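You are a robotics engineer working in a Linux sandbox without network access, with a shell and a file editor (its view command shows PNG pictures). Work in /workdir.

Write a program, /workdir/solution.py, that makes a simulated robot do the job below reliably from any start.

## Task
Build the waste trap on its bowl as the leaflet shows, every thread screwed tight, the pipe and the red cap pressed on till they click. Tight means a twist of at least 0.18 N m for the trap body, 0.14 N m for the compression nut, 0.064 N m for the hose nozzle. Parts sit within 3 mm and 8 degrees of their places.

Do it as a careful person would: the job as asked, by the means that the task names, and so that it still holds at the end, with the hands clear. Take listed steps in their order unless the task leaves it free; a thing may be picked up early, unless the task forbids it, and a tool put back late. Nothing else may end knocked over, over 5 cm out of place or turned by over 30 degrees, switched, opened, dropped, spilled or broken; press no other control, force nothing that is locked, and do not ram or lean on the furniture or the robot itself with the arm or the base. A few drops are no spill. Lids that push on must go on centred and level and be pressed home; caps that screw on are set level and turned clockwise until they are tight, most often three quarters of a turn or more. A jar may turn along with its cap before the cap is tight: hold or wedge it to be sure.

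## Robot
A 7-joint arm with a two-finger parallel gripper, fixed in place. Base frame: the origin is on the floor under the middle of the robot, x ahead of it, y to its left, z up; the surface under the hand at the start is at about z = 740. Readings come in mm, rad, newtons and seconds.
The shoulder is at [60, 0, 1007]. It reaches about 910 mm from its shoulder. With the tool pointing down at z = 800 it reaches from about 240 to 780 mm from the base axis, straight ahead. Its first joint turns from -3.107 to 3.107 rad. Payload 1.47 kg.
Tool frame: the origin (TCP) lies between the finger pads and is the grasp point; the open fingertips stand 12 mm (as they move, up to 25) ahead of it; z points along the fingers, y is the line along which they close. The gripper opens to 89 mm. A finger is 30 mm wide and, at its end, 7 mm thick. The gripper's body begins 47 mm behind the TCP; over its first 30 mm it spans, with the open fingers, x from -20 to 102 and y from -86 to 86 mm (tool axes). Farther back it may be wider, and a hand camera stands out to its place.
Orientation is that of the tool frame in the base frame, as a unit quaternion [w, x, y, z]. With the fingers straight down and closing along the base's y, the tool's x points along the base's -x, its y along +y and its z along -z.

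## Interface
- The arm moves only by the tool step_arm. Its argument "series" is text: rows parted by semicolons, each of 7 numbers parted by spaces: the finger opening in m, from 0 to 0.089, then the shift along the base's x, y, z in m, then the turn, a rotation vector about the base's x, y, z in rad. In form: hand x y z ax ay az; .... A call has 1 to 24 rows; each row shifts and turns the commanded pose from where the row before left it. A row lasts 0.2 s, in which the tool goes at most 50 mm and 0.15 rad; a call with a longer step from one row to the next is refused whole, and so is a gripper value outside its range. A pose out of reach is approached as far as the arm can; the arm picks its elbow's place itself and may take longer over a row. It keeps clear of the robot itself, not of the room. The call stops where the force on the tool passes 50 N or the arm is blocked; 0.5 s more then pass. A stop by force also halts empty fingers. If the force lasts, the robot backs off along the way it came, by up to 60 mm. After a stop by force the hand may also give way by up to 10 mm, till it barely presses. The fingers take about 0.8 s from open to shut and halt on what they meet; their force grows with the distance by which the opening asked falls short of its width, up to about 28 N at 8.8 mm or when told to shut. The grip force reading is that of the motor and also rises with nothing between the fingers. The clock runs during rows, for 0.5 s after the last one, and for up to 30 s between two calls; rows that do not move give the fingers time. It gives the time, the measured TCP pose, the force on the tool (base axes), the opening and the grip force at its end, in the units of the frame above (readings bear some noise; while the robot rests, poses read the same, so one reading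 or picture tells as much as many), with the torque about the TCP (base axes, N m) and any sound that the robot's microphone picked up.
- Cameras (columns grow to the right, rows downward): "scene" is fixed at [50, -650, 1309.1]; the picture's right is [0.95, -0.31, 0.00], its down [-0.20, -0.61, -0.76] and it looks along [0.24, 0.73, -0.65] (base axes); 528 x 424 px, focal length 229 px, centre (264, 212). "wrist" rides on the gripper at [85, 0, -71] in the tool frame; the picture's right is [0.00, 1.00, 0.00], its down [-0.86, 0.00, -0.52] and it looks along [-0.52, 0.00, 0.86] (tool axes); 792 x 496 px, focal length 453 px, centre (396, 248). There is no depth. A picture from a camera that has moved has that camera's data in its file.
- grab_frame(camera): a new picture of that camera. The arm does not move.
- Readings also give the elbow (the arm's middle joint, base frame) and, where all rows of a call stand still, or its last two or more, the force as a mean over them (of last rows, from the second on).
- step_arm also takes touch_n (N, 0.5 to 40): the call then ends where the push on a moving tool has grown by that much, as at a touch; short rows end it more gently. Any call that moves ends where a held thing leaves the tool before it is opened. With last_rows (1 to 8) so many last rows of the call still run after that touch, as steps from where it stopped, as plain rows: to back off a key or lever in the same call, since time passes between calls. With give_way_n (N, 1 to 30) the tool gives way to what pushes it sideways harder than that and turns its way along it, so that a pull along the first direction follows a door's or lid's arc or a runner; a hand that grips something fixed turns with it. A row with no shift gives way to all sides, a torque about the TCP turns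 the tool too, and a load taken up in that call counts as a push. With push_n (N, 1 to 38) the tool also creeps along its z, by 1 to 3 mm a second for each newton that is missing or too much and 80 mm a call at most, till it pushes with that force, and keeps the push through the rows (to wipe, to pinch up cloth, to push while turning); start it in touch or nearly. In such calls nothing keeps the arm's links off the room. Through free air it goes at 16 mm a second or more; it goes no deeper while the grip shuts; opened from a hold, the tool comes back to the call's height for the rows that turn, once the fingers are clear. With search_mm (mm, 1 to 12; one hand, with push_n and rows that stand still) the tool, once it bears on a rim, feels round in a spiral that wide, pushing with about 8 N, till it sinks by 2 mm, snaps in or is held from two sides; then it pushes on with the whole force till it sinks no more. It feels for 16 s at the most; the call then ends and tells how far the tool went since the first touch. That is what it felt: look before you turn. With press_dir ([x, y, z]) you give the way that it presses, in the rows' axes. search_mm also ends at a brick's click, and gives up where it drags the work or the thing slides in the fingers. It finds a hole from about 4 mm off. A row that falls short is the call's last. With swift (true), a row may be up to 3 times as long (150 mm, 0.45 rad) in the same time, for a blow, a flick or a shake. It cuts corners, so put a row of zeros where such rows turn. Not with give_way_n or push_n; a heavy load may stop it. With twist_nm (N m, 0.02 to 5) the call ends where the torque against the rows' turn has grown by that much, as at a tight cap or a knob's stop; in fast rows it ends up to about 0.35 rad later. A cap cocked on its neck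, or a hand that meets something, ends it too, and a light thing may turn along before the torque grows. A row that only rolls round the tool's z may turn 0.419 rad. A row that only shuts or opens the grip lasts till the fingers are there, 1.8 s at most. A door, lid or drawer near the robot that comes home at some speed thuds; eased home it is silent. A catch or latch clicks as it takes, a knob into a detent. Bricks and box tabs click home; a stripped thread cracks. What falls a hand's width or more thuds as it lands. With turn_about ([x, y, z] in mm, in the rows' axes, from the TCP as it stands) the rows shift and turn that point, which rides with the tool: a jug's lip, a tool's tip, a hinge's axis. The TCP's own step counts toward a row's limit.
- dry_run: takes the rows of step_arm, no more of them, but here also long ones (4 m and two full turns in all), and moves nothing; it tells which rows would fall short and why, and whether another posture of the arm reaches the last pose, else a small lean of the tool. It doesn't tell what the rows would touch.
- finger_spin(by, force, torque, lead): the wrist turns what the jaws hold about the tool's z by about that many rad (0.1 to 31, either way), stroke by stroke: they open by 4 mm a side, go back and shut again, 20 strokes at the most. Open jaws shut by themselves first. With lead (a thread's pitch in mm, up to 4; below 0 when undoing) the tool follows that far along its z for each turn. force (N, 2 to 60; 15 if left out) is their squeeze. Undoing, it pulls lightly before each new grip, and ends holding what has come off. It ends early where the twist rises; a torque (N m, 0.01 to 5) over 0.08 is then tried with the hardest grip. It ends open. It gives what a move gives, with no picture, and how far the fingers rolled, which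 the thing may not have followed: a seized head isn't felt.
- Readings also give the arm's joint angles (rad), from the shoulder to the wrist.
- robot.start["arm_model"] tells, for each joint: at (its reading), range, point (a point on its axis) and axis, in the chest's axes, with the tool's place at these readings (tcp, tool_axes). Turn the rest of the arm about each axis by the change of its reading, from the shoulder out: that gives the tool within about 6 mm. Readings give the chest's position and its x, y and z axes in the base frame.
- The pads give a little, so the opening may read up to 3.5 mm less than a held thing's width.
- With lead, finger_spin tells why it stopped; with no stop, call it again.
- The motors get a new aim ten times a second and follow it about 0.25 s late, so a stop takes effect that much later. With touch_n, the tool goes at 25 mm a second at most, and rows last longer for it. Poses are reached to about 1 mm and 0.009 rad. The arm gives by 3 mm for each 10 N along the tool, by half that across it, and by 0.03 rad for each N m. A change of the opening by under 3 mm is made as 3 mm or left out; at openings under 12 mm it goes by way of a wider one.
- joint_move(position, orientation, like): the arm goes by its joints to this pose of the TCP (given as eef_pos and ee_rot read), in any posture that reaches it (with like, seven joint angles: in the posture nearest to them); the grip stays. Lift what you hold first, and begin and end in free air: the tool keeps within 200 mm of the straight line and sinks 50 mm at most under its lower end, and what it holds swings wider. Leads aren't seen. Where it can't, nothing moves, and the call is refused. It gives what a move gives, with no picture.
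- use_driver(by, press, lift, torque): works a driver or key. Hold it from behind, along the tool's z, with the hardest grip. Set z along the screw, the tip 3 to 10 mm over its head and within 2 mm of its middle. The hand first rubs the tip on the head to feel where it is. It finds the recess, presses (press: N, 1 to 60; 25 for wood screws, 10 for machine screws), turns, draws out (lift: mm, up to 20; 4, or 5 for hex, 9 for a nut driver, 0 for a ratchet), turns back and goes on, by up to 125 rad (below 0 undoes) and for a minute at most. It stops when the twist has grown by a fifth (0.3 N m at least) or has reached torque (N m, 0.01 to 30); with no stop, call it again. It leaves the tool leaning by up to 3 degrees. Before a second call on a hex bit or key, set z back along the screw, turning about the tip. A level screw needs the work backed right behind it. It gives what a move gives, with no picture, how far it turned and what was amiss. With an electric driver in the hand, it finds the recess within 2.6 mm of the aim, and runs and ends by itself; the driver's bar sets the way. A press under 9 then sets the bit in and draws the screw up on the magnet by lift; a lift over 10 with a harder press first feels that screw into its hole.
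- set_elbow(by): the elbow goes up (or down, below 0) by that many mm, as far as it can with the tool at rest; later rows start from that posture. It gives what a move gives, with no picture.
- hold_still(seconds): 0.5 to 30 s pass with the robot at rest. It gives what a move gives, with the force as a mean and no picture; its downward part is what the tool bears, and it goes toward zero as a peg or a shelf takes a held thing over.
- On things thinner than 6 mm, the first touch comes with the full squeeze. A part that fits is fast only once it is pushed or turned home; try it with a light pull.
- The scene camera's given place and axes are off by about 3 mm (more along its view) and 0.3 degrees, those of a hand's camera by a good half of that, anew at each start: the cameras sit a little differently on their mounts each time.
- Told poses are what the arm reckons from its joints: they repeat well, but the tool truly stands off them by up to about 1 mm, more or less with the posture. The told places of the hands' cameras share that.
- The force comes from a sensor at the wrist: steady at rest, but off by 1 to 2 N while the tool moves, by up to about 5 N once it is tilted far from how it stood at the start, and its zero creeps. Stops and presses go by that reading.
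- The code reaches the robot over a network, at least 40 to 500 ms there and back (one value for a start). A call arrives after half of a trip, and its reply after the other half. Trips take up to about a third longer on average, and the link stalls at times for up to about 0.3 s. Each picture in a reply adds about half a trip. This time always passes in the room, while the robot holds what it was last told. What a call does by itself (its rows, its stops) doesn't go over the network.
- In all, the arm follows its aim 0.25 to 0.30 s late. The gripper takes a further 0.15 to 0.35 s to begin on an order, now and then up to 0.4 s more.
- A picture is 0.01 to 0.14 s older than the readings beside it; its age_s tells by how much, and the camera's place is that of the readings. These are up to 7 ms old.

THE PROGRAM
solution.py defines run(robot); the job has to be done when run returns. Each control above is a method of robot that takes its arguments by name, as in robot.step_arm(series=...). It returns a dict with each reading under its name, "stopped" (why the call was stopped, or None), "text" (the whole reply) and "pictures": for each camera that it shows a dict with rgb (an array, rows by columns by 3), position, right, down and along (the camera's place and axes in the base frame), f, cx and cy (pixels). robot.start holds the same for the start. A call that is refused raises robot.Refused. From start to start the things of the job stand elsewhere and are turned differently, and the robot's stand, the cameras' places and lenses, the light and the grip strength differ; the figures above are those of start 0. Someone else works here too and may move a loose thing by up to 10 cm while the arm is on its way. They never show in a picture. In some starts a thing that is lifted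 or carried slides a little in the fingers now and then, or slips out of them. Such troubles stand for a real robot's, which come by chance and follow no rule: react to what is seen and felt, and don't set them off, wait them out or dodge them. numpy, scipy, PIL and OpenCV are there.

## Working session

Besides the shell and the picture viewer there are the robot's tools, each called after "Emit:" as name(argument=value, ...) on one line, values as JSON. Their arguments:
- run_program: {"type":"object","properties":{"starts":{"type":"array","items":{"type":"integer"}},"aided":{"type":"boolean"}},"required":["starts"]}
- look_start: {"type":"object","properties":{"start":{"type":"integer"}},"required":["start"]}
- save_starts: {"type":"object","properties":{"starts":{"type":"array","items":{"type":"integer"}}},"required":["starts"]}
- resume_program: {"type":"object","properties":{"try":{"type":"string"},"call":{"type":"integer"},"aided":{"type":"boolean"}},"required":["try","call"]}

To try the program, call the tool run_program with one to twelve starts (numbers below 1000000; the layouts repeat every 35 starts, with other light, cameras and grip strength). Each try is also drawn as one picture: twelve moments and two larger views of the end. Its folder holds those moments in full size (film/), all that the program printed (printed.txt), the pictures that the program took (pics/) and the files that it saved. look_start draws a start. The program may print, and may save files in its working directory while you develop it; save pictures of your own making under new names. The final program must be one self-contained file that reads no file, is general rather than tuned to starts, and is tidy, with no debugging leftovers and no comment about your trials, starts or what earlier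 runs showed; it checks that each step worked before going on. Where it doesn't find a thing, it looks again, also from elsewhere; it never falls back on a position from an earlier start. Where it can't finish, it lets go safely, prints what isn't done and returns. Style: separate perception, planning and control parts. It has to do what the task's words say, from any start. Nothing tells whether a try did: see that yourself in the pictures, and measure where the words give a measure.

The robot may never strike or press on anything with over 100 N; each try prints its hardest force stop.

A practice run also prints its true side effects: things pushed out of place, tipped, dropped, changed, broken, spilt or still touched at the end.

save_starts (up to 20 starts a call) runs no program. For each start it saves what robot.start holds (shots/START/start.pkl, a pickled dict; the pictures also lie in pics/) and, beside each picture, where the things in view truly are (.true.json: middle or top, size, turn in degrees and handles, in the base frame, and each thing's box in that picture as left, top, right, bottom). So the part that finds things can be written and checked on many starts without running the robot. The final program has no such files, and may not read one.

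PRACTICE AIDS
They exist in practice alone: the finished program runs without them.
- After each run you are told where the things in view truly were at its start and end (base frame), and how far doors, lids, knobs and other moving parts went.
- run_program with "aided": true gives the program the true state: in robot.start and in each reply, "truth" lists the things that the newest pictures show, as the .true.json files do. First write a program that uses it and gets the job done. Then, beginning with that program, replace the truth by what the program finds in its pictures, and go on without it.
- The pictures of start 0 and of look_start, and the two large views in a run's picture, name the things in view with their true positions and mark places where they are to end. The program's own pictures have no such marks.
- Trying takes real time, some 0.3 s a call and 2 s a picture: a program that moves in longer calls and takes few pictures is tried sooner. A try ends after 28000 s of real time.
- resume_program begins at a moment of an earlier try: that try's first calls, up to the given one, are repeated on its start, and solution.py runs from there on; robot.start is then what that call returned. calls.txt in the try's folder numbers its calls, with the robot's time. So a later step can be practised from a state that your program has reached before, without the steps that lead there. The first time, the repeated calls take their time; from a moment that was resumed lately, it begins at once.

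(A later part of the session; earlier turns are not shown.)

```bash
cd /workdir; cat dev/src/40_plan* | head -300
```

```text
@dataclass
class Grasp:
    part: Part
    hold: Pose          # the part in the tool frame
    width: float        # the opening at which the pads meet it
    opening: float      # the opening to come and go with

    @property
    def by_wall(self):
        return self.part.by_wall(self.width)

    def tool(self, pose):
        return pose @ self.hold.inverse()


@dataclass
class Transfer:
    grasp: Grasp
    rest: Pose = None   # where the part is set down on the table; None if it goes onto the trap


def lowest_corner(R, offsets, width):
    """The height of the fingers' lowest corner over the point that they hold, which lies at offsets from their tips."""
    return -offsets @ R[2] - 15 * abs(R[2, 0]) - (width / 2 + 11) * abs(R[2, 1])


def between_pads(offsets, points, margin):
    """How many of some points lie between the pads, for each offset of their origin from the fingertips."""
    x, _, z = np.moveaxis(offsets[:, None] + points, -1, 0)
    return np.sum((np.abs(x) < 15 + margin) & (z < margin) & (z > -34), 1)


def pinches(part, pose, outward, tilts=None, aslant=True):
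    """Ways to grip a rigid part across its axis: tool poses, widths and costs.

    With tilts, the part is to be set down on the table at one of them; without, it is to go onto the trap.
    The hand is then to stand upright, unless it may be aslant.
    """
    across = np.cross(UP, pose.axis if abs(pose.axis[2]) < 0.99 else outward)
    across = unit(across - pose.axis * (across @ pose.axis))
    frames = np.column_stack([np.cross(across, pose.axis), across, pose.axis]) @ yawed(deg(np.arange(0, 360, 15)))
    drums, floor = part.shape.pieces[0].drums, pose.apply(part.shape.cloud(6))[:, 2].min()
    widest, slants = drums[:, 0].max(), deg(np.arange(-70, 71, 10) if aslant else [0])
    drums = drums[drums[:, 2] - drums[:, 1] > 9] if tilts else drums[drums[:, 0] == part.grip[0]]
    offsets = np.array(list(itertools.product(np.arange(-12, 12.1, 1.5), [0], -np.arange(1.5, 25, 1.5))))
    found = []
    for (radius, low, high), tilt, slant in itertools.product(drums, tilts or [0], slants):
        held, lying, count = pitched(slant - tilt) @ DOWN, abs(np.sin(tilt)) > 0.5, (high - low) // 25 + 1
        wider = np.array([[side * np.sqrt(r ** 2 - radius ** 2), 0, z] for r, a, b in part.shape.pieces[0].drums if r > radius + 0.3
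                          for side in (-1, 0, 1) for z in np.linspace(a, b, 6)]).reshape(-1, 3)
        turns = frames @ held
        turns = turns[(turns[:, 2, 2] < -0.3) & (np.abs(turns[:, 2, 1]) < 0.55)]
        turns = turns[np.abs(turns[:, :, 1] @ pose.R[:, 0]) > 0.9] if part.keyed and lying else turns
        for site in low + (high - low) * (np.arange(count) + 0.5) / count:
            contact = between_pads(offsets, np.outer(np.arange(low + 0.5, high) - site, held[2]), -0.7)
            free = between_pads(offsets, (wider - site * UP) @ held, 1.5) == 0
            costs = np.where(free & (contact >= 6), 0.06 * np.maximum(14 - contact, 0), np.inf) + slant ** 2 * (1 if tilts else 2)
            costs += 0.01 * np.abs(offsets[:, 0]) + 0.004 * np.abs(offsets[:, 2] + 9) + 0.004 * abs(site - part.shape.height / 2)
            if tilts:
                under = widest if lying else part.shape.height - site if tilt else site
                drop = np.maximum(-under - lowest_corner(pitched(slant) @ DOWN, offsets, 0), 0)
                costs += np.where(drop < (0.4 * MOST_DROP if lying else MOST_DROP), 0.05 * drop, np.inf) + 0.01 * (widest - radius)
            centre = pose.p + site * pose.axis
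            for R in turns:
                clear = centre[2] + lowest_corner(R, offsets, 2 * radius) > floor + 1.4
                left = np.where(clear, costs + angle_between(R[:, 2], -UP) ** 2, np.inf)
                for _ in range(5):
                    if np.isfinite(left.min()):
                        offset = offsets[left.argmin()]
                        found.append((centre - R @ (offset + fingertip(2 * radius) * UP), R, 2 * radius, left.min()))
                        left[np.linalg.norm(offsets - offset, axis=1) < 4] = np.inf
    p, R, widths, costs = map(np.array, zip(*found)) if found else np.zeros((4, 0))
    return Pose(p, R), widths, costs


def level_pinches(centre, across, width, banks=(0,)):
    """Ways to grip something with the fingers side by side, or banked to one side, and the hand at any slant."""
    across = unit(across * [1, 1, 0])
    frame = np.column_stack([np.cross(across, UP), across, UP])
    banks, slants, flips, depths = (a.ravel() for a in np.meshgrid(banks, deg(np.arange(-60, 61, 10)), (0, np.pi), (-4, 2, 8)))
    turns = frame @ turn(np.outer(banks, X)) @ pitched(slants) @ DOWN @ yawed(flips)
    tools = Pose(centre - turns[:, :, 2] * (fingertip(width) - depths)[:, None], turns)
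    return tools, np.full(len(tools), width), slants ** 2 + banks ** 2 - 0.03 * depths


def fetching_pinches(part, pose):
    """Yields ways to grip a lying part that serve only to fetch it nearer: by its two ends, or by its side branch."""
    if part.shape.height < 75:
        yield level_pinches(pose.p + pose.axis * part.shape.height / 2, pose.axis, part.shape.height)
    if part.keyed:
        piece = part.shape.pieces[-1]
        (radius, low, high), branch = max(piece.drums, key=lambda drum: drum[0]), pose @ piece.frame
        yield level_pinches(branch.p + branch.axis * (low + high) / 2, np.cross(UP, branch.axis), 2 * radius,
                            deg(np.arange(-30, 31, 10)))


def all_round(pose, tools):
    """Tool poses given in a ring's frame, repeated at every turn about its axis."""
    return Pose.stack([pose @ Pose(R=yawed(yaw)) @ tool for tool in tools for yaw in deg(np.arange(0, 360, 15))])


def ring_grips(part, pose):
    """Ways to take a ring: by its wall with one finger inside it, or across if it is stiff enough while on its peg."""
    if part.grip and on_peg(pose):
        width = 2 * part.grip[0]
        tools = all_round(pose, [Pose((part.grip[1] + fingertip(width)) * UP, DOWN)])
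        return tools, np.full(len(tools), width), np.zeros(len(tools))
    inner, outer = part.wall
    chord = np.sqrt(inner ** 2 - 15 ** 2)       # where the inner pad's corners meet the wall
    width, tools, costs = outer - chord, [], []
    ways = [(part.lean, BOSS + 0.6)] if on_peg(pose) else itertools.product(deg([0, 11, 22]), (0.6, 1.6, 2.6))
    for lean, height in ways:
        R = turn(-lean * X) @ DOWN
        tip = np.array([0, chord + 0.4, height]) - R @ [0, 0.85 - width / 2, fingertip(width)]
        tools += [Pose(tip, R), Pose(tip, R @ yawed(np.pi))]
        costs.append(0.5 * lean + 0.3 * height)
    tools = all_round(pose, tools)
    return tools, np.full(len(tools), width), np.repeat(costs, len(tools) // len(costs))


def on_peg(pose):
    return abs(pose.p[2] - TABLE - PEG) < 2.5 and pose.tilt < deg(8)


def resting_turn(grasp, tilts):
    """The rotation of a held part, but for its yaw, that has its axis at one of some tilts and the hand most upright."""
    hold = grasp.hold
    R = pitched(min(wrap(np.array(tilts) + np.arctan2(hold.axis[0], -hold.axis[2])), key=abs)) @ DOWN @ hold.R
    return swing(R[:, 2], UP) @ R if grasp.part.ring else R


class Relief:
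    """The heights of things on a grid over the table, each widened by two cells."""

    CELL, COUNT = 9.0, 280

    def __init__(self, things):
        heights = np.full((self.COUNT, self.COUNT), TABLE)
        for shape, pose in things:
            points = pose.apply(shape.cloud(6))
            np.maximum.at(heights, self.cells(points), points[:, 2])
        self.heights = ndimage.maximum_filter(heights, 5)

    def cells(self, points):
        return tuple(np.moveaxis(np.clip(points[..., :2] / self.CELL + self.COUNT / 2, 0, self.COUNT - 1).astype(int), -1, 0))

    def under(self, points):
        return self.heights[self.cells(points)]


MOST_DROP = 10.0        # how far over the table a part may be let go when the fingers reach lower than it
WALL_SQUEEZE = 5.5      # how much narrower than a ring's wall the fingers are told to shut
WALL_SLACK = 5.5        # how much wider than a ring's wall the fingers come
SLACKS = (14, 4), (8, 1)    # how much wider than a rigid part they come, and the room they need then
STANDOFF = 50.0         # how far from a grasp the hand stops to look
HOVER = 22.0            # how far over the trap a part waits while both are measured
HEADROOM = 20.0         # how far over other things a part is carried
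PITFALLS = {SPOUT: INLET, PLUG: INLET, GASKET: SPOUT}      # parts that would be lost in another, or caught round it, if they fell on it


class Planner:
    """Chooses views, routes, grasps and resting places that the arm can reach without touching anything."""

    def __init__(self, chain, world):
        self.chain, self.world = chain, world
        self.failed = []        # tool poses from which a grip or a look went wrong
        self.overrun = deg(5)   # how far past the yaw at which it was set on the trap body comes tight

    def outward(self, point):
        return heading(bearing(point - self.chain.shoulder))

    # ---- reach and clearance

    def reach(self, tools, then=()):
        """Postures for tool poses and what each costs; infinite where they, or the poses that follow, fail."""
        q, reached = self.chain.solve(tools)
        points = self.chain.forward(q)[1]
        room = self.arm_room(q)
        for later in then:
            later_q, later_reached = self.chain.solve(later, q, rounds=12)
            reached, room = reached & later_reached, np.minimum(room, self.arm_room(later_q))
        for failed in self.failed:
            reached &= (np.linalg.norm(tools.p - failed.p, axis=1) > 70) | (np.einsum('nij,ij->n', tools.R, failed.R) < 2.85)
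        strain = 0.02 * q[:, 6] ** 2 + 0.1 * q[:, 4] ** 2 + 0.5 * np.maximum(0.3 - np.abs(q[:, 5]), 0)
        strain += 5 * np.maximum(self.chain.stretch(points) - 0.95, 0) + 0.01 * np.maximum(25 - room, 0)
        return q, np.where(reached & (np.abs(q[:, 6]) < 2.75) & (room > 0), strain, np.inf)

    def arm_room(self, q):
        """The room round the forearm and the wrist, whose housing stands out along the sixth axis."""
        _, joints, axes = self.chain.forward(q)
        shares = np.linspace(0, 1, 6)[:, None]
        lines = [(joints[:, 3], joints[:, 4]), (joints[:, 4] - 40 * axes[:, 5], joints[:, 4] + 40 * axes[:, 5])]
        points = np.concatenate([a[:, None] * (1 - shares) + b[:, None] * shares for a, b in lines], 1)
        return np.minimum(clearance(points, self.world.obstacles(), 120.0) - 78, points[..., 2].min(1) - TABLE - 68)

    def hand_room(self, tools, opening, but=None, extra=()):
        """The room round the hand: to the table and the slabs under it, and to all else."""
        world, things = self.world, self.world.obstacles(but) + list(extra)
        digits, palm = tools.apply(fingers(round(opening)).cloud(6)), tools.apply(PALM.cloud(14))
        below = [np.minimum(clearance(points, world.slabs(), 15.0), points[..., 2].min(1) - TABLE) for points in (digits, palm)]
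        return np.minimum(below[0], below[1] - 8), np.minimum(clearance(digits, things, 25.0), clearance(palm, things, 30.0) - 5)

    # ---- routes

    @staticmethod
    def bulk(opening, grasp):
        """Points all over the hand and what it holds, in the tool frame."""
        load = [grasp.hold.apply(grasp.part.shape.cloud(8))] if grasp else []
        return np.vstack([fingers(round(opening)).cloud(10), PALM.cloud(20), *load])

    def raised(self, q, height, opening, grasp, back=0.0):
        """A posture over the given one with everything above a height, drawn in as far as reach demands."""
        tool = self.chain.forward(q)[0][0].backed(back)
        rise = max(height - tool.apply(self.bulk(opening, grasp))[:, 2].min(), 0)
        if rise + back < 3:
            return q
        options = tool.shifted(rise * UP - np.outer([0, 30, -40, 60, -80, 100, 150], self.outward(tool.p)))
        postures, reached = self.chain.solve(options, q)
        return postures[reached.argmax()] if reached.any() else None

    def legs(self, start, goal):
        """Postures that split a joint move till the tool neither sags nor strays far from the straight line."""
        points = self.chain.forward(np.linspace(start, goal, 9))[0].p
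        sag = points[[0, -1], 2].min() - points[:, 2].min()
        if sag < 25 and np.linalg.norm(points - np.linspace(points[0], points[-1], 9), axis=1).max() < 120:
            return [goal]
        return self.legs(start, (start + goal) / 2) + self.legs((start + goal) / 2, goal)

    def route(self, start, goal, opening, grasp):
        """Postures that lead from one posture to another over everything on the table, or None."""
        def routes():
            if flat_distance(*self.chain.forward([start, goal])[0].p) < 45:
                yield [goal]
            for extra, back in itertools.product((0, 60, 120, 200, 280), (0, 80)):
                vias = [self.raised(q, self.world.top() + 30 + extra, opening, grasp, back) for q in (start, goal)]
                if all(via is not None for via in vias):
                    yield [via for via, q in zip(vias, (start, goal)) if via is not q] + [goal]

        for route in routes():
            ends = list(zip([start] + route, route))
            postures = np.concatenate([np.linspace(a, b, 4 + int(np.abs(b - a).max() / 0.06)) for a, b in ends])
            path = self.chain.forward(postures)[0]
            room = np.minimum(*self.hand_room(path, opening))
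            if grasp:
                load = (path @ grasp.hold).apply(grasp.part.shape.cloud(8))
                room = np.minimum(room, clearance(load, self.world.obstacles() + self.world.slabs()))
            arm_room = self.arm_room(postures)
            if room.min() > min(6, room[0] - 2, room[-1] - 2) and arm_room.min() > min(-10, arm_room[0] - 5):
                return [posture for a, b in ends for posture in self.legs(a, b)]
        return None

    def way_out(self, tool, opening, grasp):
        """A short shift that takes the hand, and what it holds, to where it has more room, both round it and over it."""
        shifts = np.vstack([25 * UP, *(rise * UP + 50 * heading(deg(np.arange(0, 360, 30))) for rise in (30, 10))])
        bulk, things = tool.apply(self.bulk(opening, grasp)), self.world.obstacles(grasp and grasp.part)
        along = [clearance(bulk + share * shifts[:, None], things, 20.0) for share in (0.15, 0.3, 0.6, 1)]
        over = [clearance(bulk + shifts[:, None] + rise * UP, things, 20.0) for rise in (25, 50, 75, 100)]
        merit = 4 * np.minimum(np.min(along, 0), 3) + along[-1] + np.mean(over, 0) + 0.1 * shifts[:, 2]
        return shifts[np.argmax(merit - self.reach(tool.shifted(shifts))[1])]

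    def low_way(self, start, start_q, goal, goal_q, grasp):
        """Tool poses that carry a part low over everything, well inside the table's edges and past its pitfall, or None."""
        world, part = self.world, grasp.part
        count = 3 + int(max(flat_distance(start.p, goal.p) / 20, np.abs(goal_q - start_q).max() / 0.08))
        seeds, steps = np.linspace(start_q, goal_q, count), np.arange(count)
        turns = np.concatenate([[start.R], self.chain.forward(seeds[1:-1])[0].R, [goal.R]])
        middle, shares = grasp.hold.apply(part.shape.middle), steps[:, None] / (count - 1)
        a, b = start.apply(middle), goal.apply(middle)
        relief, bulk = Relief(world.obstacles(part) + world.slabs()), self.bulk(grasp.width, grasp)
        best, least = None, np.inf
        for bow in (0, 0.6, -0.6, 1.4, -1.4):
            track = a + shares * (b - a) + bow * shares * (1 - shares) * np.cross(UP, b - a)
            points = Pose(track - turns @ middle, turns).apply(bulk)
            needs = track[:, 2] + np.max(relief.under(points) + HEADROOM - points[..., 2], 1)
            needs[[0, -1]] = np.maximum(needs[[0, -1]], (a[2], b[2]))
            track[:, 2] = np.max(needs - 35 * np.maximum(np.abs(steps[:, None] - steps) - 1, 0), 1)
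            tools = Pose(track - turns @ middle, turns)
            risks = (track[:, 2] - TABLE + 20) * (1 + 4 * np.exp(-np.maximum(inside_by(world.outline, track), -100) / 80))
            risks += 3000 * (part in PITFALLS) * (flat_distance(track, world.seat(PITFALLS.get(part, part)).p) < 45)
            risk = risks[1:] @ np.linalg.norm(np.diff(track, axis=0), axis=1)
            q = self.chain.follow(tools[1:], start_q) if risk < least else None
            if q is not None and self.arm_room(q).min() > -10 and np.abs(q[-1] - goal_q).max() < 1.3:
                best, least = [*tools, goal], risk
        return best

    # ---- views

    @staticmethod
    def camera_poses(target, rays, ups, distance, aside=0.0):
        """Tool poses from which the camera sees the target along rays, a little over the picture's middle and so far aside."""
        right = unit(np.cross(rays, ups))
        axes = np.stack([right, np.cross(rays, right), rays], -1) @ pitched(aside) @ turn(deg(-6) * X)
        return Pose(target - distance * rays, axes) @ CAMERA.inverse()

    def sweep(self, again):
        """Views of the whole table: outward on the way there, inward on the way back."""
        views = []
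        for angles, radius, slant, distance in ((range(-45, 106, 25), 690, 19, 560), (range(90, -31, -40), 390, -12, 470)):
```

```bash
cd /workdir; cat dev/src/40_plan* | tail -n +301
```

```text
            for out in heading(deg(np.array(angles) + 12 * again)):
                target = self.chain.shoulder * [1, 1, 0] + (radius + 40 * again) * out + TABLE * UP
                ray = np.sin(deg(slant)) * out - np.cos(deg(slant)) * UP
                views.append(self.camera_poses(target, ray, out, distance))
        return Pose.stack(views)

    def views(self, target, distance, but=None, laden=False):
        """Two postures from which a point shows from well apart. A laden hand looks past its load, to the left and the right."""
        world, out = self.world, self.outward(target)
        rays = np.array([np.sin(slant) * heading(bearing(out) + angle) - np.cos(slant) * UP
                         for slant in deg([12, 24, 36]) for angle in deg(np.arange(0, 360, 30))])
        rays = np.tile(rays, (3, 1))
        ups = np.repeat(heading(bearing(out) + deg([0, 70, -70])), len(rays) // 3, 0)
        eyes, around, hidden = target - distance * rays, target + 30 * heading(deg([0, 90, 180, 270])), 0
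        for point in (target, *around):
            for shape, pose in world.covers(but):
                beyond = point + (point - eyes) * (point[2] - TABLE - 4) / (eyes[:, 2:] - point[2])
                if flat_distance(pose.p, target) > 5:
                    hidden += shape.hides(pose.local(beyond), pose.local(eyes))
        options = []
        for aside in deg([-25, 25] if laden else [0]):
            tools = self.camera_poses(target, rays, ups, distance, aside)
            q, cost = self.reach(tools)
            cost += np.where(self.hand_room(tools, 89)[1] > 15, 0.15 * hidden, np.inf) + 0.3 * angle_between(tools.axis, -UP) ** 2
            options.append((tools, q, cost))
        first, second = options[0], options[-1]
        pairs = first[2][:, None] + second[2] + 2 * np.maximum(deg(42) - angle_between(rays[:, None], rays), 0)
        best = np.unravel_index(pairs.argmin(), pairs.shape)
        return [(tools[k], q[k]) for (tools, q, _), k in zip((first, second), best)] if np.isfinite(pairs.min()) else []

    # ---- grasps

    def sound_grasps(self, part, pose, tools, widths, slack, margin):
        """For each tool pose, what gripping the part there costs; infinite if it can't be done."""
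        cost = self.reach(tools.backed(STANDOFF), (tools, tools.shifted(40 * UP)))[1]
        for width in np.unique(widths):
            for opening, back, own in ((width, 0, -0.3), (width + slack, 0, 1.5), (width + slack, 18, 1.5),
                                       (width + slack, STANDOFF, 4)):
                some = np.flatnonzero((widths == width) & np.isfinite(cost))
                if not len(some):
                    break
                at = tools[some].backed(back)
                points = at.apply(np.vstack([fingers(round(opening + 1)).cloud(6), PALM.cloud(14)]))
                if part.ring and on_peg(pose):
                    good = clearance(points, self.world.covers(part), 10.0) > margin
                elif part.ring:
                    below, beside = self.hand_room(at, opening, part)
                    good = (below > -1) & (beside > -0.5)
                    cost[some] += 0.05 * (np.maximum(8 - beside, 0) + np.maximum(4 - below, 0))
                else:
                    good = clearance(points, [(part.shape, pose)], 5.0) > own
                    below, beside = self.hand_room(at[good], opening, part)
                    good[good] = (below > 1.2) & (beside > margin)
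                cost[some[~good]] = np.inf
        return cost

    def grasps(self, part, pose, tools, widths, costs):
        """Yields sound grasps out of those given, the cheap ones and those with more room first."""
        order = np.argsort(costs)
        for slack, margin in [(WALL_SLACK, 1.5)] if part.by_wall(widths.max(initial=0)) else SLACKS:
            seen = set()
            for first in range(0, len(order), 100):
                some = np.array([k for k in order[first:first + 100] if tools.R[k].round(2).tobytes() not in seen])
                if not len(some):
                    continue
                total = costs[some] + self.sound_grasps(part, pose, tools[some], widths[some], slack, margin)
                for k in some[np.argsort(total)][:np.isfinite(total).sum()]:
                    if tools.R[k].round(2).tobytes() not in seen:
                        seen.add(tools.R[k].round(2).tobytes())
                        yield Grasp(part, tools[k].inverse() @ pose, widths[k], widths[k] + slack)

    def over_seat(self, grasp):
        """The best pose in which to set a held part on the trap, at its seat's height, or None.

        The camera has to have the trap in view. The pipe may go in at another yaw, since it can be turned afterwards.
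        """
        part, seat = grasp.part, self.world.seat(grasp.part)
        _, down, along = CAMERA.local(grasp.hold.apply(-(HOVER + 10) * UP))
        if abs(down) > 0.5 * along:
            return None
        yaws = np.array([part.lead_in + self.overrun]) if part is TRAP else deg(np.arange(-180, 180, 15))
        poses = seat @ Pose(np.zeros((len(yaws), 3)), yawed(yaws))
        tools = grasp.tool(poses)
        cost = self.reach(tools.shifted((part.mouth + HOVER) * UP), [tools])[1]
        room = self.hand_room(tools.shifted((part.mouth + 7 if part.ring else 3 * part.clicks) * UP), grasp.opening, part)[1]
        cost += np.where(room > (-10 if grasp.by_wall else 0.5), 0.03 * np.maximum(10 - room, 0), np.inf)
        cost += (0.2 * (yaws != 0) + 0.05 * np.abs(yaws)) * part.keyed
        return poses[cost.argmin()] if np.isfinite(cost.min()) else None

    def from_above(self, part, opening, pose, height, roll=0.0, across=None):
        """The best tool pose straight over a part on the trap, with the fingertips at a height over its foot, or None.

        It leaves room to turn the part clockwise by a roll, and has the fingers across a direction if it can.
        """
        tools = Pose(np.tile(pose.p + (height + fingertip(opening)) * UP, (24, 1)), yawed(deg(np.arange(0, 360, 15))) @ DOWN)
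        own = [(Shape(*part.shape.pieces[1:]), pose)] if part.keyed else []
        room = np.minimum(self.hand_room(tools, opening, part, own)[1], 12)
        q, cost = self.reach(tools.backed(STANDOFF), [tools])
        cost += 0.05 * (room.max() - room) + np.where(np.abs(q[:, 6] + roll) < 2.75, 0, np.inf)
        cost += 0 if across is None else 0.5 * (tools.R[:, :, 0] @ across) ** 2
        for share in (1 / 3, 2 / 3, 1):
            cost += 0.1 * (12 - clearance(Pose(tools.p, yawed(-share * roll) @ tools.R).apply(PALM.cloud(14)), self.world.leaflet, 12.0))
        return tools[cost.argmin()] if np.isfinite(cost.min()) else None

    def above_floor(self, grasp, pose):
        """A part's pose, raised as far as the fingers need to stay off the table."""
        below = self.hand_room(Pose.stack([grasp.tool(pose)]), grasp.opening, grasp.part)[0][0]
        return pose if grasp.part.ring else pose.shifted(max(1.2 - below, 0) * UP)

    def free_roll(self, tool, q, grasp, limit):
        """The range of the last joint over which the hand can turn without touching anything."""
        rolls = np.linspace(-limit, limit, 59)
        tools = Pose(np.tile(tool.p - grasp.part.thread * UP, (len(rolls), 1)), yawed(q[6] - rolls) @ tool.R)
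        palms = tools.apply(PALM.cloud(14))
        barred = rolls[clearance(palms, self.world.obstacles(grasp.part)) < 12]
        return max([-limit, *barred[barred < q[6]] + 0.1]), min([limit, *barred[barred > q[6]] - 0.1])

    def rate_places(self, part, points):
        """How good places are to grip a part at (roomy, easy to reach, far from edges), and whether it can be set down there."""
        world, inside = self.world, inside_by(self.world.outline, points)
        level = np.minimum(inside - 25, world.from_slab_edges(points))
        room = clearance(points[:, None] + np.outer([10, 40, 80], UP), world.obstacles(part), 200.0)
        merit = np.minimum(room, 120) + np.minimum(level, part.shape.radius + 30)
        merit += 0.3 * (np.minimum(inside, 180) + np.minimum(flat_distance(points, world.stand.p), 230))
        need = np.minimum(part.shape.radius + 15, 45)
        return merit - 0.25 * np.abs(flat_distance(points, self.chain.shoulder) - 510), (level > need - 10) & (room > need)

    def spots(self, part, origin):
        """Places to set a part down; first the good ones that are near an origin and the trap."""
        radii, angles = (a.ravel() for a in np.meshgrid(np.arange(380, 641, 20), deg(np.arange(-70, 131, 2))))
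        points = self.chain.shoulder * [1, 1, 0] + radii[:, None] * heading(angles)
        points[:, 2] = self.world.floor(points)
        merit, fit = self.rate_places(part, points)
        merit = np.where(fit, merit - 0.06 * (flat_distance(points, self.world.stand.p) + flat_distance(points, origin)), -np.inf)
        found = []
        while np.isfinite(merit.max()) and len(found) < 12:
            found.append(points[merit.argmax()])
            merit[flat_distance(points, found[-1]) < 40] = -np.inf
        return np.array(found).reshape(-1, 3)

    def resting_place(self, grasp, R, spots):
        """The best pose in which to set a held part down, at some yaw of a rotation, or None."""
        world, shape = self.world, grasp.part.shape
        R = yawed(deg(np.arange(0, 360, 20))) @ R
        ranks, R = np.repeat(np.arange(len(spots)), len(R)), np.tile(R, (len(spots), 1, 1))
        poses = Pose(spots[ranks] - (R @ shape.middle) * [1, 1, 0] - np.min(R[:, 2] @ shape.cloud(8).T, 1)[:, None] * UP, R)
        points = poses.apply(shape.cloud(8))
        feet = points[:, points[0, :, 2] < points[0, :, 2].min() + SLAB + 1] if len(points) else points
        good = np.all((world.floor(feet) == spots[ranks, 2:]) & (world.from_slab_edges(feet) > 4), 1)
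        good &= clearance(points, world.obstacles(grasp.part), 10.0) > 8
        if not good.any():
            return None
        poses, tools = poses[good], grasp.tool(poses[good])
        cost = self.reach(tools.shifted(30 * UP), (tools, tools.backed(STANDOFF)))[1]
        cost += 0.03 * ranks[good] + 0.6 * np.sum(poses.axis * self.outward(poses.p), 1)
        for k in np.argsort(cost)[:np.isfinite(cost).sum()]:
            drop = max(world.floor(poses.p[k]) - tools[k].apply(fingers(round(grasp.opening)).cloud(6))[:, 2].min(), 0)
            below, beside = self.hand_room(tools[[k]].shifted(drop * UP), grasp.opening, grasp.part)
            if beside > 8 and below > -1 and drop < MOST_DROP + 1:
                return poses[k]
        return None

    def approachable(self, grasp, pose, start):
        """Whether a route leads from a posture to the standoff of a grasp."""
        q = self.chain.solve(Pose.stack([grasp.tool(pose).backed(STANDOFF)]))[0][0]
        return self.route(start, q, grasp.opening, None) is not None

    def way_up(self, grasp, pose):
        """The shift by which to take a part up: along its peg, aslant out from under the trap, or else straight up."""
        part, tool = grasp.part, grasp.tool(pose)
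        if part is INLET and pose.tilt < deg(20):
            return 40 * pose.axis
        bulk, points = tool.apply(self.bulk(grasp.width, grasp)), pose.apply(part.shape.cloud(8))
        if np.min(points[:, 2] - self.world.floor(points)) > 4 or clearance(bulk + 25 * UP, self.world.tower()) > 12:
            return 25 * UP
        return self.way_out(tool, grasp.width, grasp)

    def goes_low(self, grasp, pose, rest):
        """Whether a part can be carried to a resting place without being raised high."""
        ends = Pose.stack([grasp.tool(pose).shifted(self.way_up(grasp, pose)), grasp.tool(rest).shifted(30 * UP)])
        q = self.chain.solve(ends)[0]
        return self.low_way(ends[0], q[0], ends[1], q[1], grasp) is not None

    def transfer(self, part, pose, start):
        """What to do next with a loose part: onto the trap if that can be done, else a step toward it. None if neither."""
        spots, high = self.spots(part, pose.p), []
        for grasp, R in self.moves(part, pose):
            end = self.over_seat(grasp) if R is None else self.resting_place(grasp, R, spots)
            if end is not None and self.approachable(grasp, pose, start):
                if R is None or self.goes_low(grasp, pose, end):
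                    return Transfer(grasp, None if R is None else end)
                high.append(Transfer(grasp, end))
                if len(high) == 12:
                    break
        return high[0] if high else None

    def moves(self, part, pose):
        """Yields grasps, each with the rotation in which to set the part down, or None to take it to the trap.

        The best is to take it there with the hand upright, if need be after standing it up. Then come taking it
        there aslant, laying it on its side, and merely fetching it nearer.
        """
        def moved(tilts, aslant):
            ways = ring_grips(part, pose) if part.ring else pinches(part, pose, self.outward(pose.p), tilts, aslant)
            for grasp in itertools.islice(self.grasps(part, pose, *ways), 40):
                yield grasp, tilts and resting_turn(grasp, tilts)

        if part is not INLET:
            yield from moved(None, False)
            yield from moved([0], True)
        if part.aslant:
            yield from moved(None, True)
        if not part.ring:
            yield from moved([part.laid, -part.laid], True)
            yield from moved([np.pi], True) if pose.axis[2] < -0.9 else ()
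            for ways in fetching_pinches(part, pose) if abs(pose.axis[2]) < 0.3 else ():
                yield from ((grasp, pose.R) for grasp in self.grasps(part, pose, *ways))

    # ---- shoves

    def slides(self, part, pose):
        """Shifts by which a part can slide over the table or down off a slab, the one to the best place first."""
        world, points, things = self.world, pose.apply(part.shape.cloud(6)), self.world.obstacles(part)
        if np.min(points[:, 2] - world.floor(points)) > 4:
            return []
        shifts = np.concatenate([length * heading(deg(np.arange(0, 360, 20))) for length in (35, 60, 85)])
        swept = np.concatenate([points + share * shifts[:, None] for share in np.linspace(0.1, 1, 10)], 1)
        free = clearance(swept, things) > min(clearance(points, things), 2) - 1
        free &= np.min(swept[..., 2] - world.floor(swept.reshape(-1, 3)).reshape(swept.shape[:2]), 1) > -5
        places = np.append(pose.apply(part.shape.middle)[:2], points[:, 2].min()) + np.vstack([shifts, np.zeros(3)])
        merit = self.rate_places(part, places)[0]
        free &= (merit[:-1] > merit[-1] + 5) & (inside_by(world.outline, places[:-1]) > 40)
        return shifts[free][np.argsort(-merit[:-1][free])]

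    def shove(self, part, pose, start):
        """How to slide a part that can't be gripped where it lies: a pose for the shut fingers, and their shift. None if there is none.

        The fingertips go down to the floor behind it, or inside a ring.
        """
        points = pose.apply(part.shape.cloud(4))
        foot = np.append(pose.apply(part.shape.middle)[:2], points[:, 2].min() + 1)
        yaws, slants, leads = (a.ravel() for a in np.meshgrid(deg(np.arange(0, 360, 30)), deg(np.arange(-45, 46, 15)),
                                                              np.arange(-part.shape.radius - 20, 12, 4)))
        for shift in self.slides(part, pose):
            way, turns = unit(shift), yawed(bearing(shift) + yaws) @ pitched(slants) @ DOWN
            corners = np.outer(-15 * np.sign(turns[:, 2, 0].round(2)), X) + fingertip(0) * UP
            tools = Pose(foot + np.outer(leads, way) - np.einsum('nij,nj->ni', turns, corners), turns)
            gaps = [fingers(0).distance(at.inverse().apply(points)).min(1) for at in (tools, tools.backed(8), tools.shifted(7 * way))]
            some = np.flatnonzero((gaps[0] > 2.5) & (gaps[1] > 2.5) & (gaps[2] < 0))
            if not len(some):
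                continue
            tools = tools[some]
            stations = [tools, tools.backed(18), tools.shifted(shift / 2), tools.shifted(shift), tools.shifted(shift).backed(STANDOFF)]
            q, cost = self.reach(tools.backed(STANDOFF), stations)
            cost += slants[some] ** 2 + 0.5 * np.abs(np.cos(yaws[some])) * (leads[some] < -10)
            for at in stations:
                below, beside = self.hand_room(at, 0, part)
                cost += np.where((below > 0) & (beside > 1), 0.03 * np.maximum(8 - beside, 0), np.inf)
            for k in np.argsort(cost)[:min(np.isfinite(cost).sum(), 3)]:
                if self.route(start, q[k], 0, None) is not None:
                    return tools[k], shift
        return None
```

```bash
cd /workdir; ls /tmp/*.py | head -80; echo; cat /tmp/t16.py; echo ------; cat dev/pk.py; echo -----; cat dev/wrap.py; echo ----; cat dev/sol_inject.py; ls runs | tail -40
```

```text
/tmp/26_spill.py
/tmp/c.py
/tmp/e1.py
/tmp/e2.py
/tmp/e3.py
/tmp/e4.py
/tmp/e5.py
/tmp/exp.py
/tmp/exp_body.py
/tmp/exp_nut.py
/tmp/mc.py
/tmp/slips.py
/tmp/t.py
/tmp/t10.py
/tmp/t11.py
/tmp/t12.py
/tmp/t13.py
/tmp/t14.py
/tmp/t15.py
/tmp/t16.py
/tmp/t2.py
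/tmp/t3.py
/tmp/t4.py
/tmp/t5.py
/tmp/t6.py
/tmp/t7.py
/tmp/t8.py
/tmp/t9.py
/tmp/v.py
/tmp/why.py
/tmp/why2.py
/tmp/why3.py
/tmp/why4.py
/tmp/why5.py

import sys,pickle; sys.path.insert(0,'/workdir/dev')
import wrap as dev, time, trap, cv2
from pk import picture
from mont import mont
from trap import *
run='056_112'; ims=[]
p,w=picture(run,29); true=w.loose[SEAL]
for k in (25,29,31,57):
    p,w=picture(run,k); w.perched.pop(SEAL,None); P=[p,picture(run,k+1,w)[0]]
    E=[Evidence(q,SEAL,w) for q in P]
    s=appraise(SEAL,true,E,w.covers(SEAL),CLOSE); print(k,dev.fmt(s),[np.round(e.agreement(s.pose),2) for e in E],w.gap(SEAL,s.pose), [len(e.blobs()) for e in E], round(paint_share(SEAL,s.pose,P,w.tower()),2))
    for e in E:
        c=e.picture.project(true.p).astype(int); sl=np.s_[max(c[1]-90,0):max(c[1]-90,0)+180,c[0]-90:c[0]+90]
        ims+=[e.picture.rgb[sl][...,::-1].copy(),np.dstack([(e.signs[sl]*127+128).astype(np.uint8)]*3)]
mont(ims,8,'/workdir/out/m.png',1.2,[str(i) for i in range(len(ims))])
p,w=picture('056_109',122); pose=w.loose[SPOUT]; e=Evidence(p,SPOUT,w)
pose,sh=refine(SPOUT.shape,pose,[p],doubt((1.5, 1.5, 1), (0.02,) * 3),(8,6,4,3,2,1.5),w.covers(SPOUT)); print(sh,e.agreement(pose),paint_share(SPOUT,pose,[p],[]))
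c=p.project(pose.p).astype(int); print(p.hues[c[1]-20,c[0]+80],w.lens.cast,np.bincount(p.paints[c[1]-60:c[1]+20,c[0]-90:c[0]+90].ravel()))
------
import pickle,cv2,numpy as np,sys,glob
sys.path.insert(0,'/workdir/dev')
from mont import mont
def path(run,k): a,b=run.split('_'); return f'/workdir/runs/{a}_start{b}/p{k:03d}.pk'
def raw(run,k): return pickle.load(open(path(run,k),'rb'))
def img(run,k): return cv2.imdecode(raw(run,k)['png'],1)
def picture(run,k,world=None):
    import trap,wrap as dev
    d=raw(run,k); w=world or trap.World()
    g=None if world else dev.restore(w,d['state'])
    d['rgb']=cv2.imdecode(d['png'],1); p=trap.Picture(d,w.lens,trap.Pose(*d['tool']),d['w']); p.rgb=d['rgb']; p.truth=d['truth']; p.grasp=g
    return p,w
if __name__=='__main__':
    crop=None; args=sys.argv[3:]
    if args[0].startswith('c'): crop=list(map(int,args[0][1:].split(','))); args=args[1:]
    ims=[img(a.split(':')[0],int(a.split(':')[1]))[:,:,::-1] for a in args]
    if crop: ims=[i[crop[1]:crop[3],crop[0]:crop[2]] for i in ims]
    mont([np.ascontiguousarray(i) for i in ims],int(sys.argv[1]),'/workdir/out/m.png',float(sys.argv[2]),args)
-----
"""dev wrapper: logging, picture saving, checkpoints"""
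import sys, os, pickle, time, functools, traceback, importlib.util
os.environ.setdefault('OMP_NUM_THREADS','1'); os.environ.setdefault('OPENBLAS_NUM_THREADS','1')
import numpy as np, cv2
cv2.setNumThreads(1)
import trap
from trap import *
np.set_printoptions(precision=1,suppress=True,linewidth=200)
LOG=open('log.txt' if 'start' in os.getcwd() else os.devnull,'a'); S=dict(n=0,pic=0,t=0,depth=0,truth={},fresh={})
TN={'red cap':'blanking cap'}
def say(*a): print(*a,file=LOG,flush=True)
def fmt(x):
    if isinstance(x,Pose):
        if x.p.ndim>1: return f'poses{len(x)}'
        return f'<{x.p} t{np.degrees(x.tilt):.1f} y{np.degrees(x.yaw):.1f}>'
    if isinstance(x,Part): return x.name
    if isinstance(x,Grasp): return f'G(w{x.width:.0f}/{x.opening:.0f} {fmt(x.hold)})'
    if isinstance(x,Transfer): return f'T({fmt(x.grasp)} rest {fmt(x.rest)})'
    if isinstance(x,Picture): return f'pic{x.k}'
    if isinstance(x,Sighting): return f'S({fmt(x.pose)} o{x.outline:.2f} s{x.sharpness:.2f} m{x.merit:.2f})'
    if isinstance(x,(list,tuple)): return '['+' '.join(fmt(y) for y in x[:4])+(' ..' if len(x)>4 else '')+']'
    if isinstance(x,(float,np.floating)): return f'{x:.3g}'
    if isinstance(x,(np.ndarray,int,str,bool,np.bool_,type(None))): return str(x)
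    return ''
def tr(name):
    t=S['truth'].get(TN.get(name,name))
    return f"true@{S['pic']-S['fresh'][t['name']]}:{t['centre']} t{t['tilt']} y{t['yaw']} z{t['foot_top_z']}" if t else ''
def traced(owner,name,before=False):
    f=getattr(owner,name)
    @functools.wraps(f)
    def g(*a,**k):
        args=' '.join(fmt(x) for x in a).strip(); pad='  '*S['depth']; c=time.process_time()
        if before: say(f"== {pad}{name}({args}) #{S['n']} t={S['t']:.0f}")
        S['depth']+=1
        try: r=f(*a,**k)
        except Setback as e: say(f'== {pad}{name} SETBACK {e}'); raise
        finally: S['depth']-=1
        part=next((x for x in a if isinstance(x,Part)),None); extra=tr(part.name) if part and name in TRUE else ''
        P=r.pose if isinstance(r,Sighting) else r
        if extra and isinstance(P,Pose) and name in('search','recheck','read_on_trap'): extra=f'mid{P.apply(part.shape.middle)} '+extra
        if name=='track_stand' or name=='read_stand': extra=fmt(a[0].stand)+tr('trap bowl stand')
        c=time.process_time()-c
        if name in ('carry','close_on','touch_down','press','tighten','read_hold','track_stand','read_on_trap','transfer'): args=''
        if not before or r is not None: say(f"== {pad}{name}{'' if before else '('+args+')'} -> {fmt(r)} {extra}"+(f' cpu{c:.0f}' if c>3 and not before else ''))
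        return r
    setattr(owner,name,g)
TRUE=('search','recheck','read_on_trap','read_hold')
SKIP=('t','eef_pos','ee_rot','force','mean force','wrist_torque','grip_width','finger_force','joint angles','elbow','chest position','chest axes',"joints allow a turn about the tool's z of")
def install():
    call=Arm.call
    def logged(self,control,**k):
        r=call(self,control,**k); S['n']+=1; S['t']=r.get('t',S['t'])
        for t in r.get('truth') or []: S['truth'][t['name']]=t; S['fresh'][t['name']]=S['pic']+(control=='grab_frame')
        if control!='grab_frame':
            extra=[l[:70] for l in r['text'].split('\n') if l.split(':')[0] not in SKIP]
            rows=k.get('series',''); opt={a:b for a,b in k.items() if a not in('series','position','orientation','like')}
            say(f"#{S['n']} {control[:5]}{rows.count(';')+1 if rows else ''} {opt or ''} p={self.pose.p} tl={np.degrees(angle_between(self.pose.axis,-UP)):.1f} j7={self.q[6]:.2f} F={self.force} T={r['wrist_torque']} w={self.width}/{self.opening:.0f} ff={r['finger_force']}",extra or '')
        if 'heard' in r['text']: say('== HEARD',[l for l in r['text'].split('\n') if 'heard' in l],f"#{S['n']}")
        return r
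    Arm.call=logged
    init=Picture.__init__
    def pic(self,frame,lens,tool,opening,*a):
        init(self,frame,lens,tool,opening,*a); S['pic']+=1; self.k=S['pic']
        pickle.dump(dict({a:b for a,b in frame.items() if a!='rgb'},png=cv2.imencode('.jpg',frame['rgb'],[1,97,cv2.IMWRITE_JPEG_SAMPLING_FACTOR,cv2.IMWRITE_JPEG_SAMPLING_FACTOR_444])[1],tool=(tool.p,tool.R),w=opening,n=S['n'],
            truth=dict(S['truth']),fresh=dict(S['fresh']),state=state(S['job'])),open(f'p{self.k:03d}.pk','wb'))
    Picture.__init__=pic
    for o,names,before in BEFORE:
        for n in names.split():
            if hasattr(o,n): traced(o,n,before)
    fit=Job.fit
    def fit2(self,part):
        if part in self.world.built: return True
        if S.get('stop')==part.name: return False
        pickle.dump((S['n'],S['pic'],state(self)),open(f"ck{PARTS.index(part)}.pk",'wb')); say(f"== ======== {part.name} call {S['n']} cpu {time.process_time():.0f}")
        return fit(self,part)
    Job.fit=fit2
    rec=Job.recover
    def rec2(self,*a):
        S['setbacks']=S.get('setbacks',0)+1
        if S['setbacks']>S['most']: raise Abort
        return rec(self,*a)
    Job.recover=rec2
    sv=Scout.survey
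    def sv2(self):
        if self.surveys>=S['surveys']: raise Abort
        return sv(self)
    Scout.survey=sv2
class Abort(Exception): pass
BEFORE=[(Job,'shove pick put_down hover set_on regrasp press_home screw_home recover',True),(Scout,'survey find_loose find_stand inspect',True),(Hand,'screw unscrew',True),(Job,'thumb',False),
        (Hand,'carry close_on press touch_down',False),(Arm,'spin',False),(Planner,'transfer shove',False),(World,'read_layout read_stand track_stand recheck read_on_trap',False),(trap,'search read_hold',False)]
def state(job):
    w=job.world; nm={id(v):k for k,v in vars(trap).items() if isinstance(v,Shape)}; P=lambda p: None if p is None else (p.p,p.R); g=job.hand.grasp
    return dict(mount=P(w.lens.mount),cast=w.lens.cast,offsets=list(w.lens.offsets),outline=w.outline,boards=[(nm[id(a)],P(b)) for a,b in w.boards],leaflet=[P(b) for a,b in w.leaflet],stand=P(w.stand),
        built={p.name:P(v) for p,v in w.built.items()},loose={p.name:P(v) for p,v in w.loose.items()},left={p.name:P(v) for p,v in w.left.items()},perched={p.name:P(v) for p,v in w.perched.items()},grasp=g and (g.part.name,P(g.hold),g.width,g.opening))
def restore(w,d):
    by={p.name:p for p in PARTS}; P=lambda p: None if p is None else Pose(*p)
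    w.lens.mount,w.lens.cast,w.lens.offsets,w.outline=P(d['mount']),d['cast'],list(d['offsets']),d['outline']
    w.boards=[(getattr(trap,n),P(p)) for n,p in d['boards']]; w.leaflet=[(LEAFLET,P(p)) for p in d['leaflet']]; w.stand=P(d['stand'])
    w.built={by[n]:P(p) for n,p in d['built'].items()}; w.loose={by[n]:P(p) for n,p in d['loose'].items()}
    w.perched={by[n]:P(p) for n,p in d.get('perched',{}).items()}
    w.left={by[n]:P(p) for n,p in d.get('left',{}).items()}
    return d['grasp'] and Grasp(by[d['grasp'][0]],P(d['grasp'][1]),*d['grasp'][2:])
def inject(parts,far=(15,60)):
    """practice: lets parts fall beside the trap"""
    hover=Job.hover; rng=np.random.default_rng(sum(map(ord,os.getcwd()))); todo=list(parts)
    def h(self):
        r=hover(self); g=self.hand.grasp
        if g.part in todo:
            todo.remove(g.part); say('== INJECT')
            for _ in range(50):
                v=rng.uniform(*far)*heading(rng.uniform(0,6.3))
                if g.part not in PITFALLS or flat_distance(self.hand.held.p+v,self.world.seat(PITFALLS[g.part]).p)>45: break
            self.arm.shift(v+8*UP); self.arm.set_opening(g.width+14); self.arm.set_opening(max(g.width-6,0)); self.hand.check_hold()
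            return hover(self)
        return r
    Job.hover=h
def go(robot,resume=None,stop=None,most=1,surveys=2,main=None):
    install(); S.update(stop=stop,most=most,surveys=surveys)
    if 'arm_model' not in robot.start or 'eef_pos' not in robot.start:
        base=pickle.load(open('/workdir/shots/8/start.pkl','rb'))
        if 'eef_pos' not in robot.start: robot.start=dict(robot.hold_still(seconds=0.5))
        robot.start={**robot.start,'arm_model':base['arm_model']}
    job=S['job']=Job(robot)
    if resume:
        r=pickle.load(open(resume,'rb'))
        S['n'],S['pic'],d=(r['n'],int(resume[-6:-3]),r['state']) if isinstance(r,dict) else r; job.hand.grasp=restore(job.world,d)
    try: main(job) if main else job.run()
    except Abort: say('== ABORT'); print('ABORT')
    except Exception: say('== CRASH',traceback.format_exc()); print('CRASH')
    say(f"== END t={S['t']:.0f} cpu={time.process_time():.0f}")
----
import sys; sys.path.insert(0,'/workdir/dev')
import wrap as dev
from trap import *
def run(robot):
    dev.inject([SEAL,WASHER,GASKET,PLUG,SPOUT,LOCKNUT]); dev.go(robot,most=20,surveys=6)
047_start22
048_start22
049_start22
050_start22
051_start22
052_start22
053_start1
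053_start10
053_start26
053_start30
053_start4
053_start7
054_start70
054_start72
054_start73
054_start75
054_start76
054_start78
054_start79
054_start81
055_start101
055_start102
055_start82
055_start83
055_start84
055_start85
055_start86
055_start87
055_start91
055_start97
055_start98
055_start99
056_start106
056_start109
056_start112
056_start115
056_start127
056_start128
056_start131
056_start135
```

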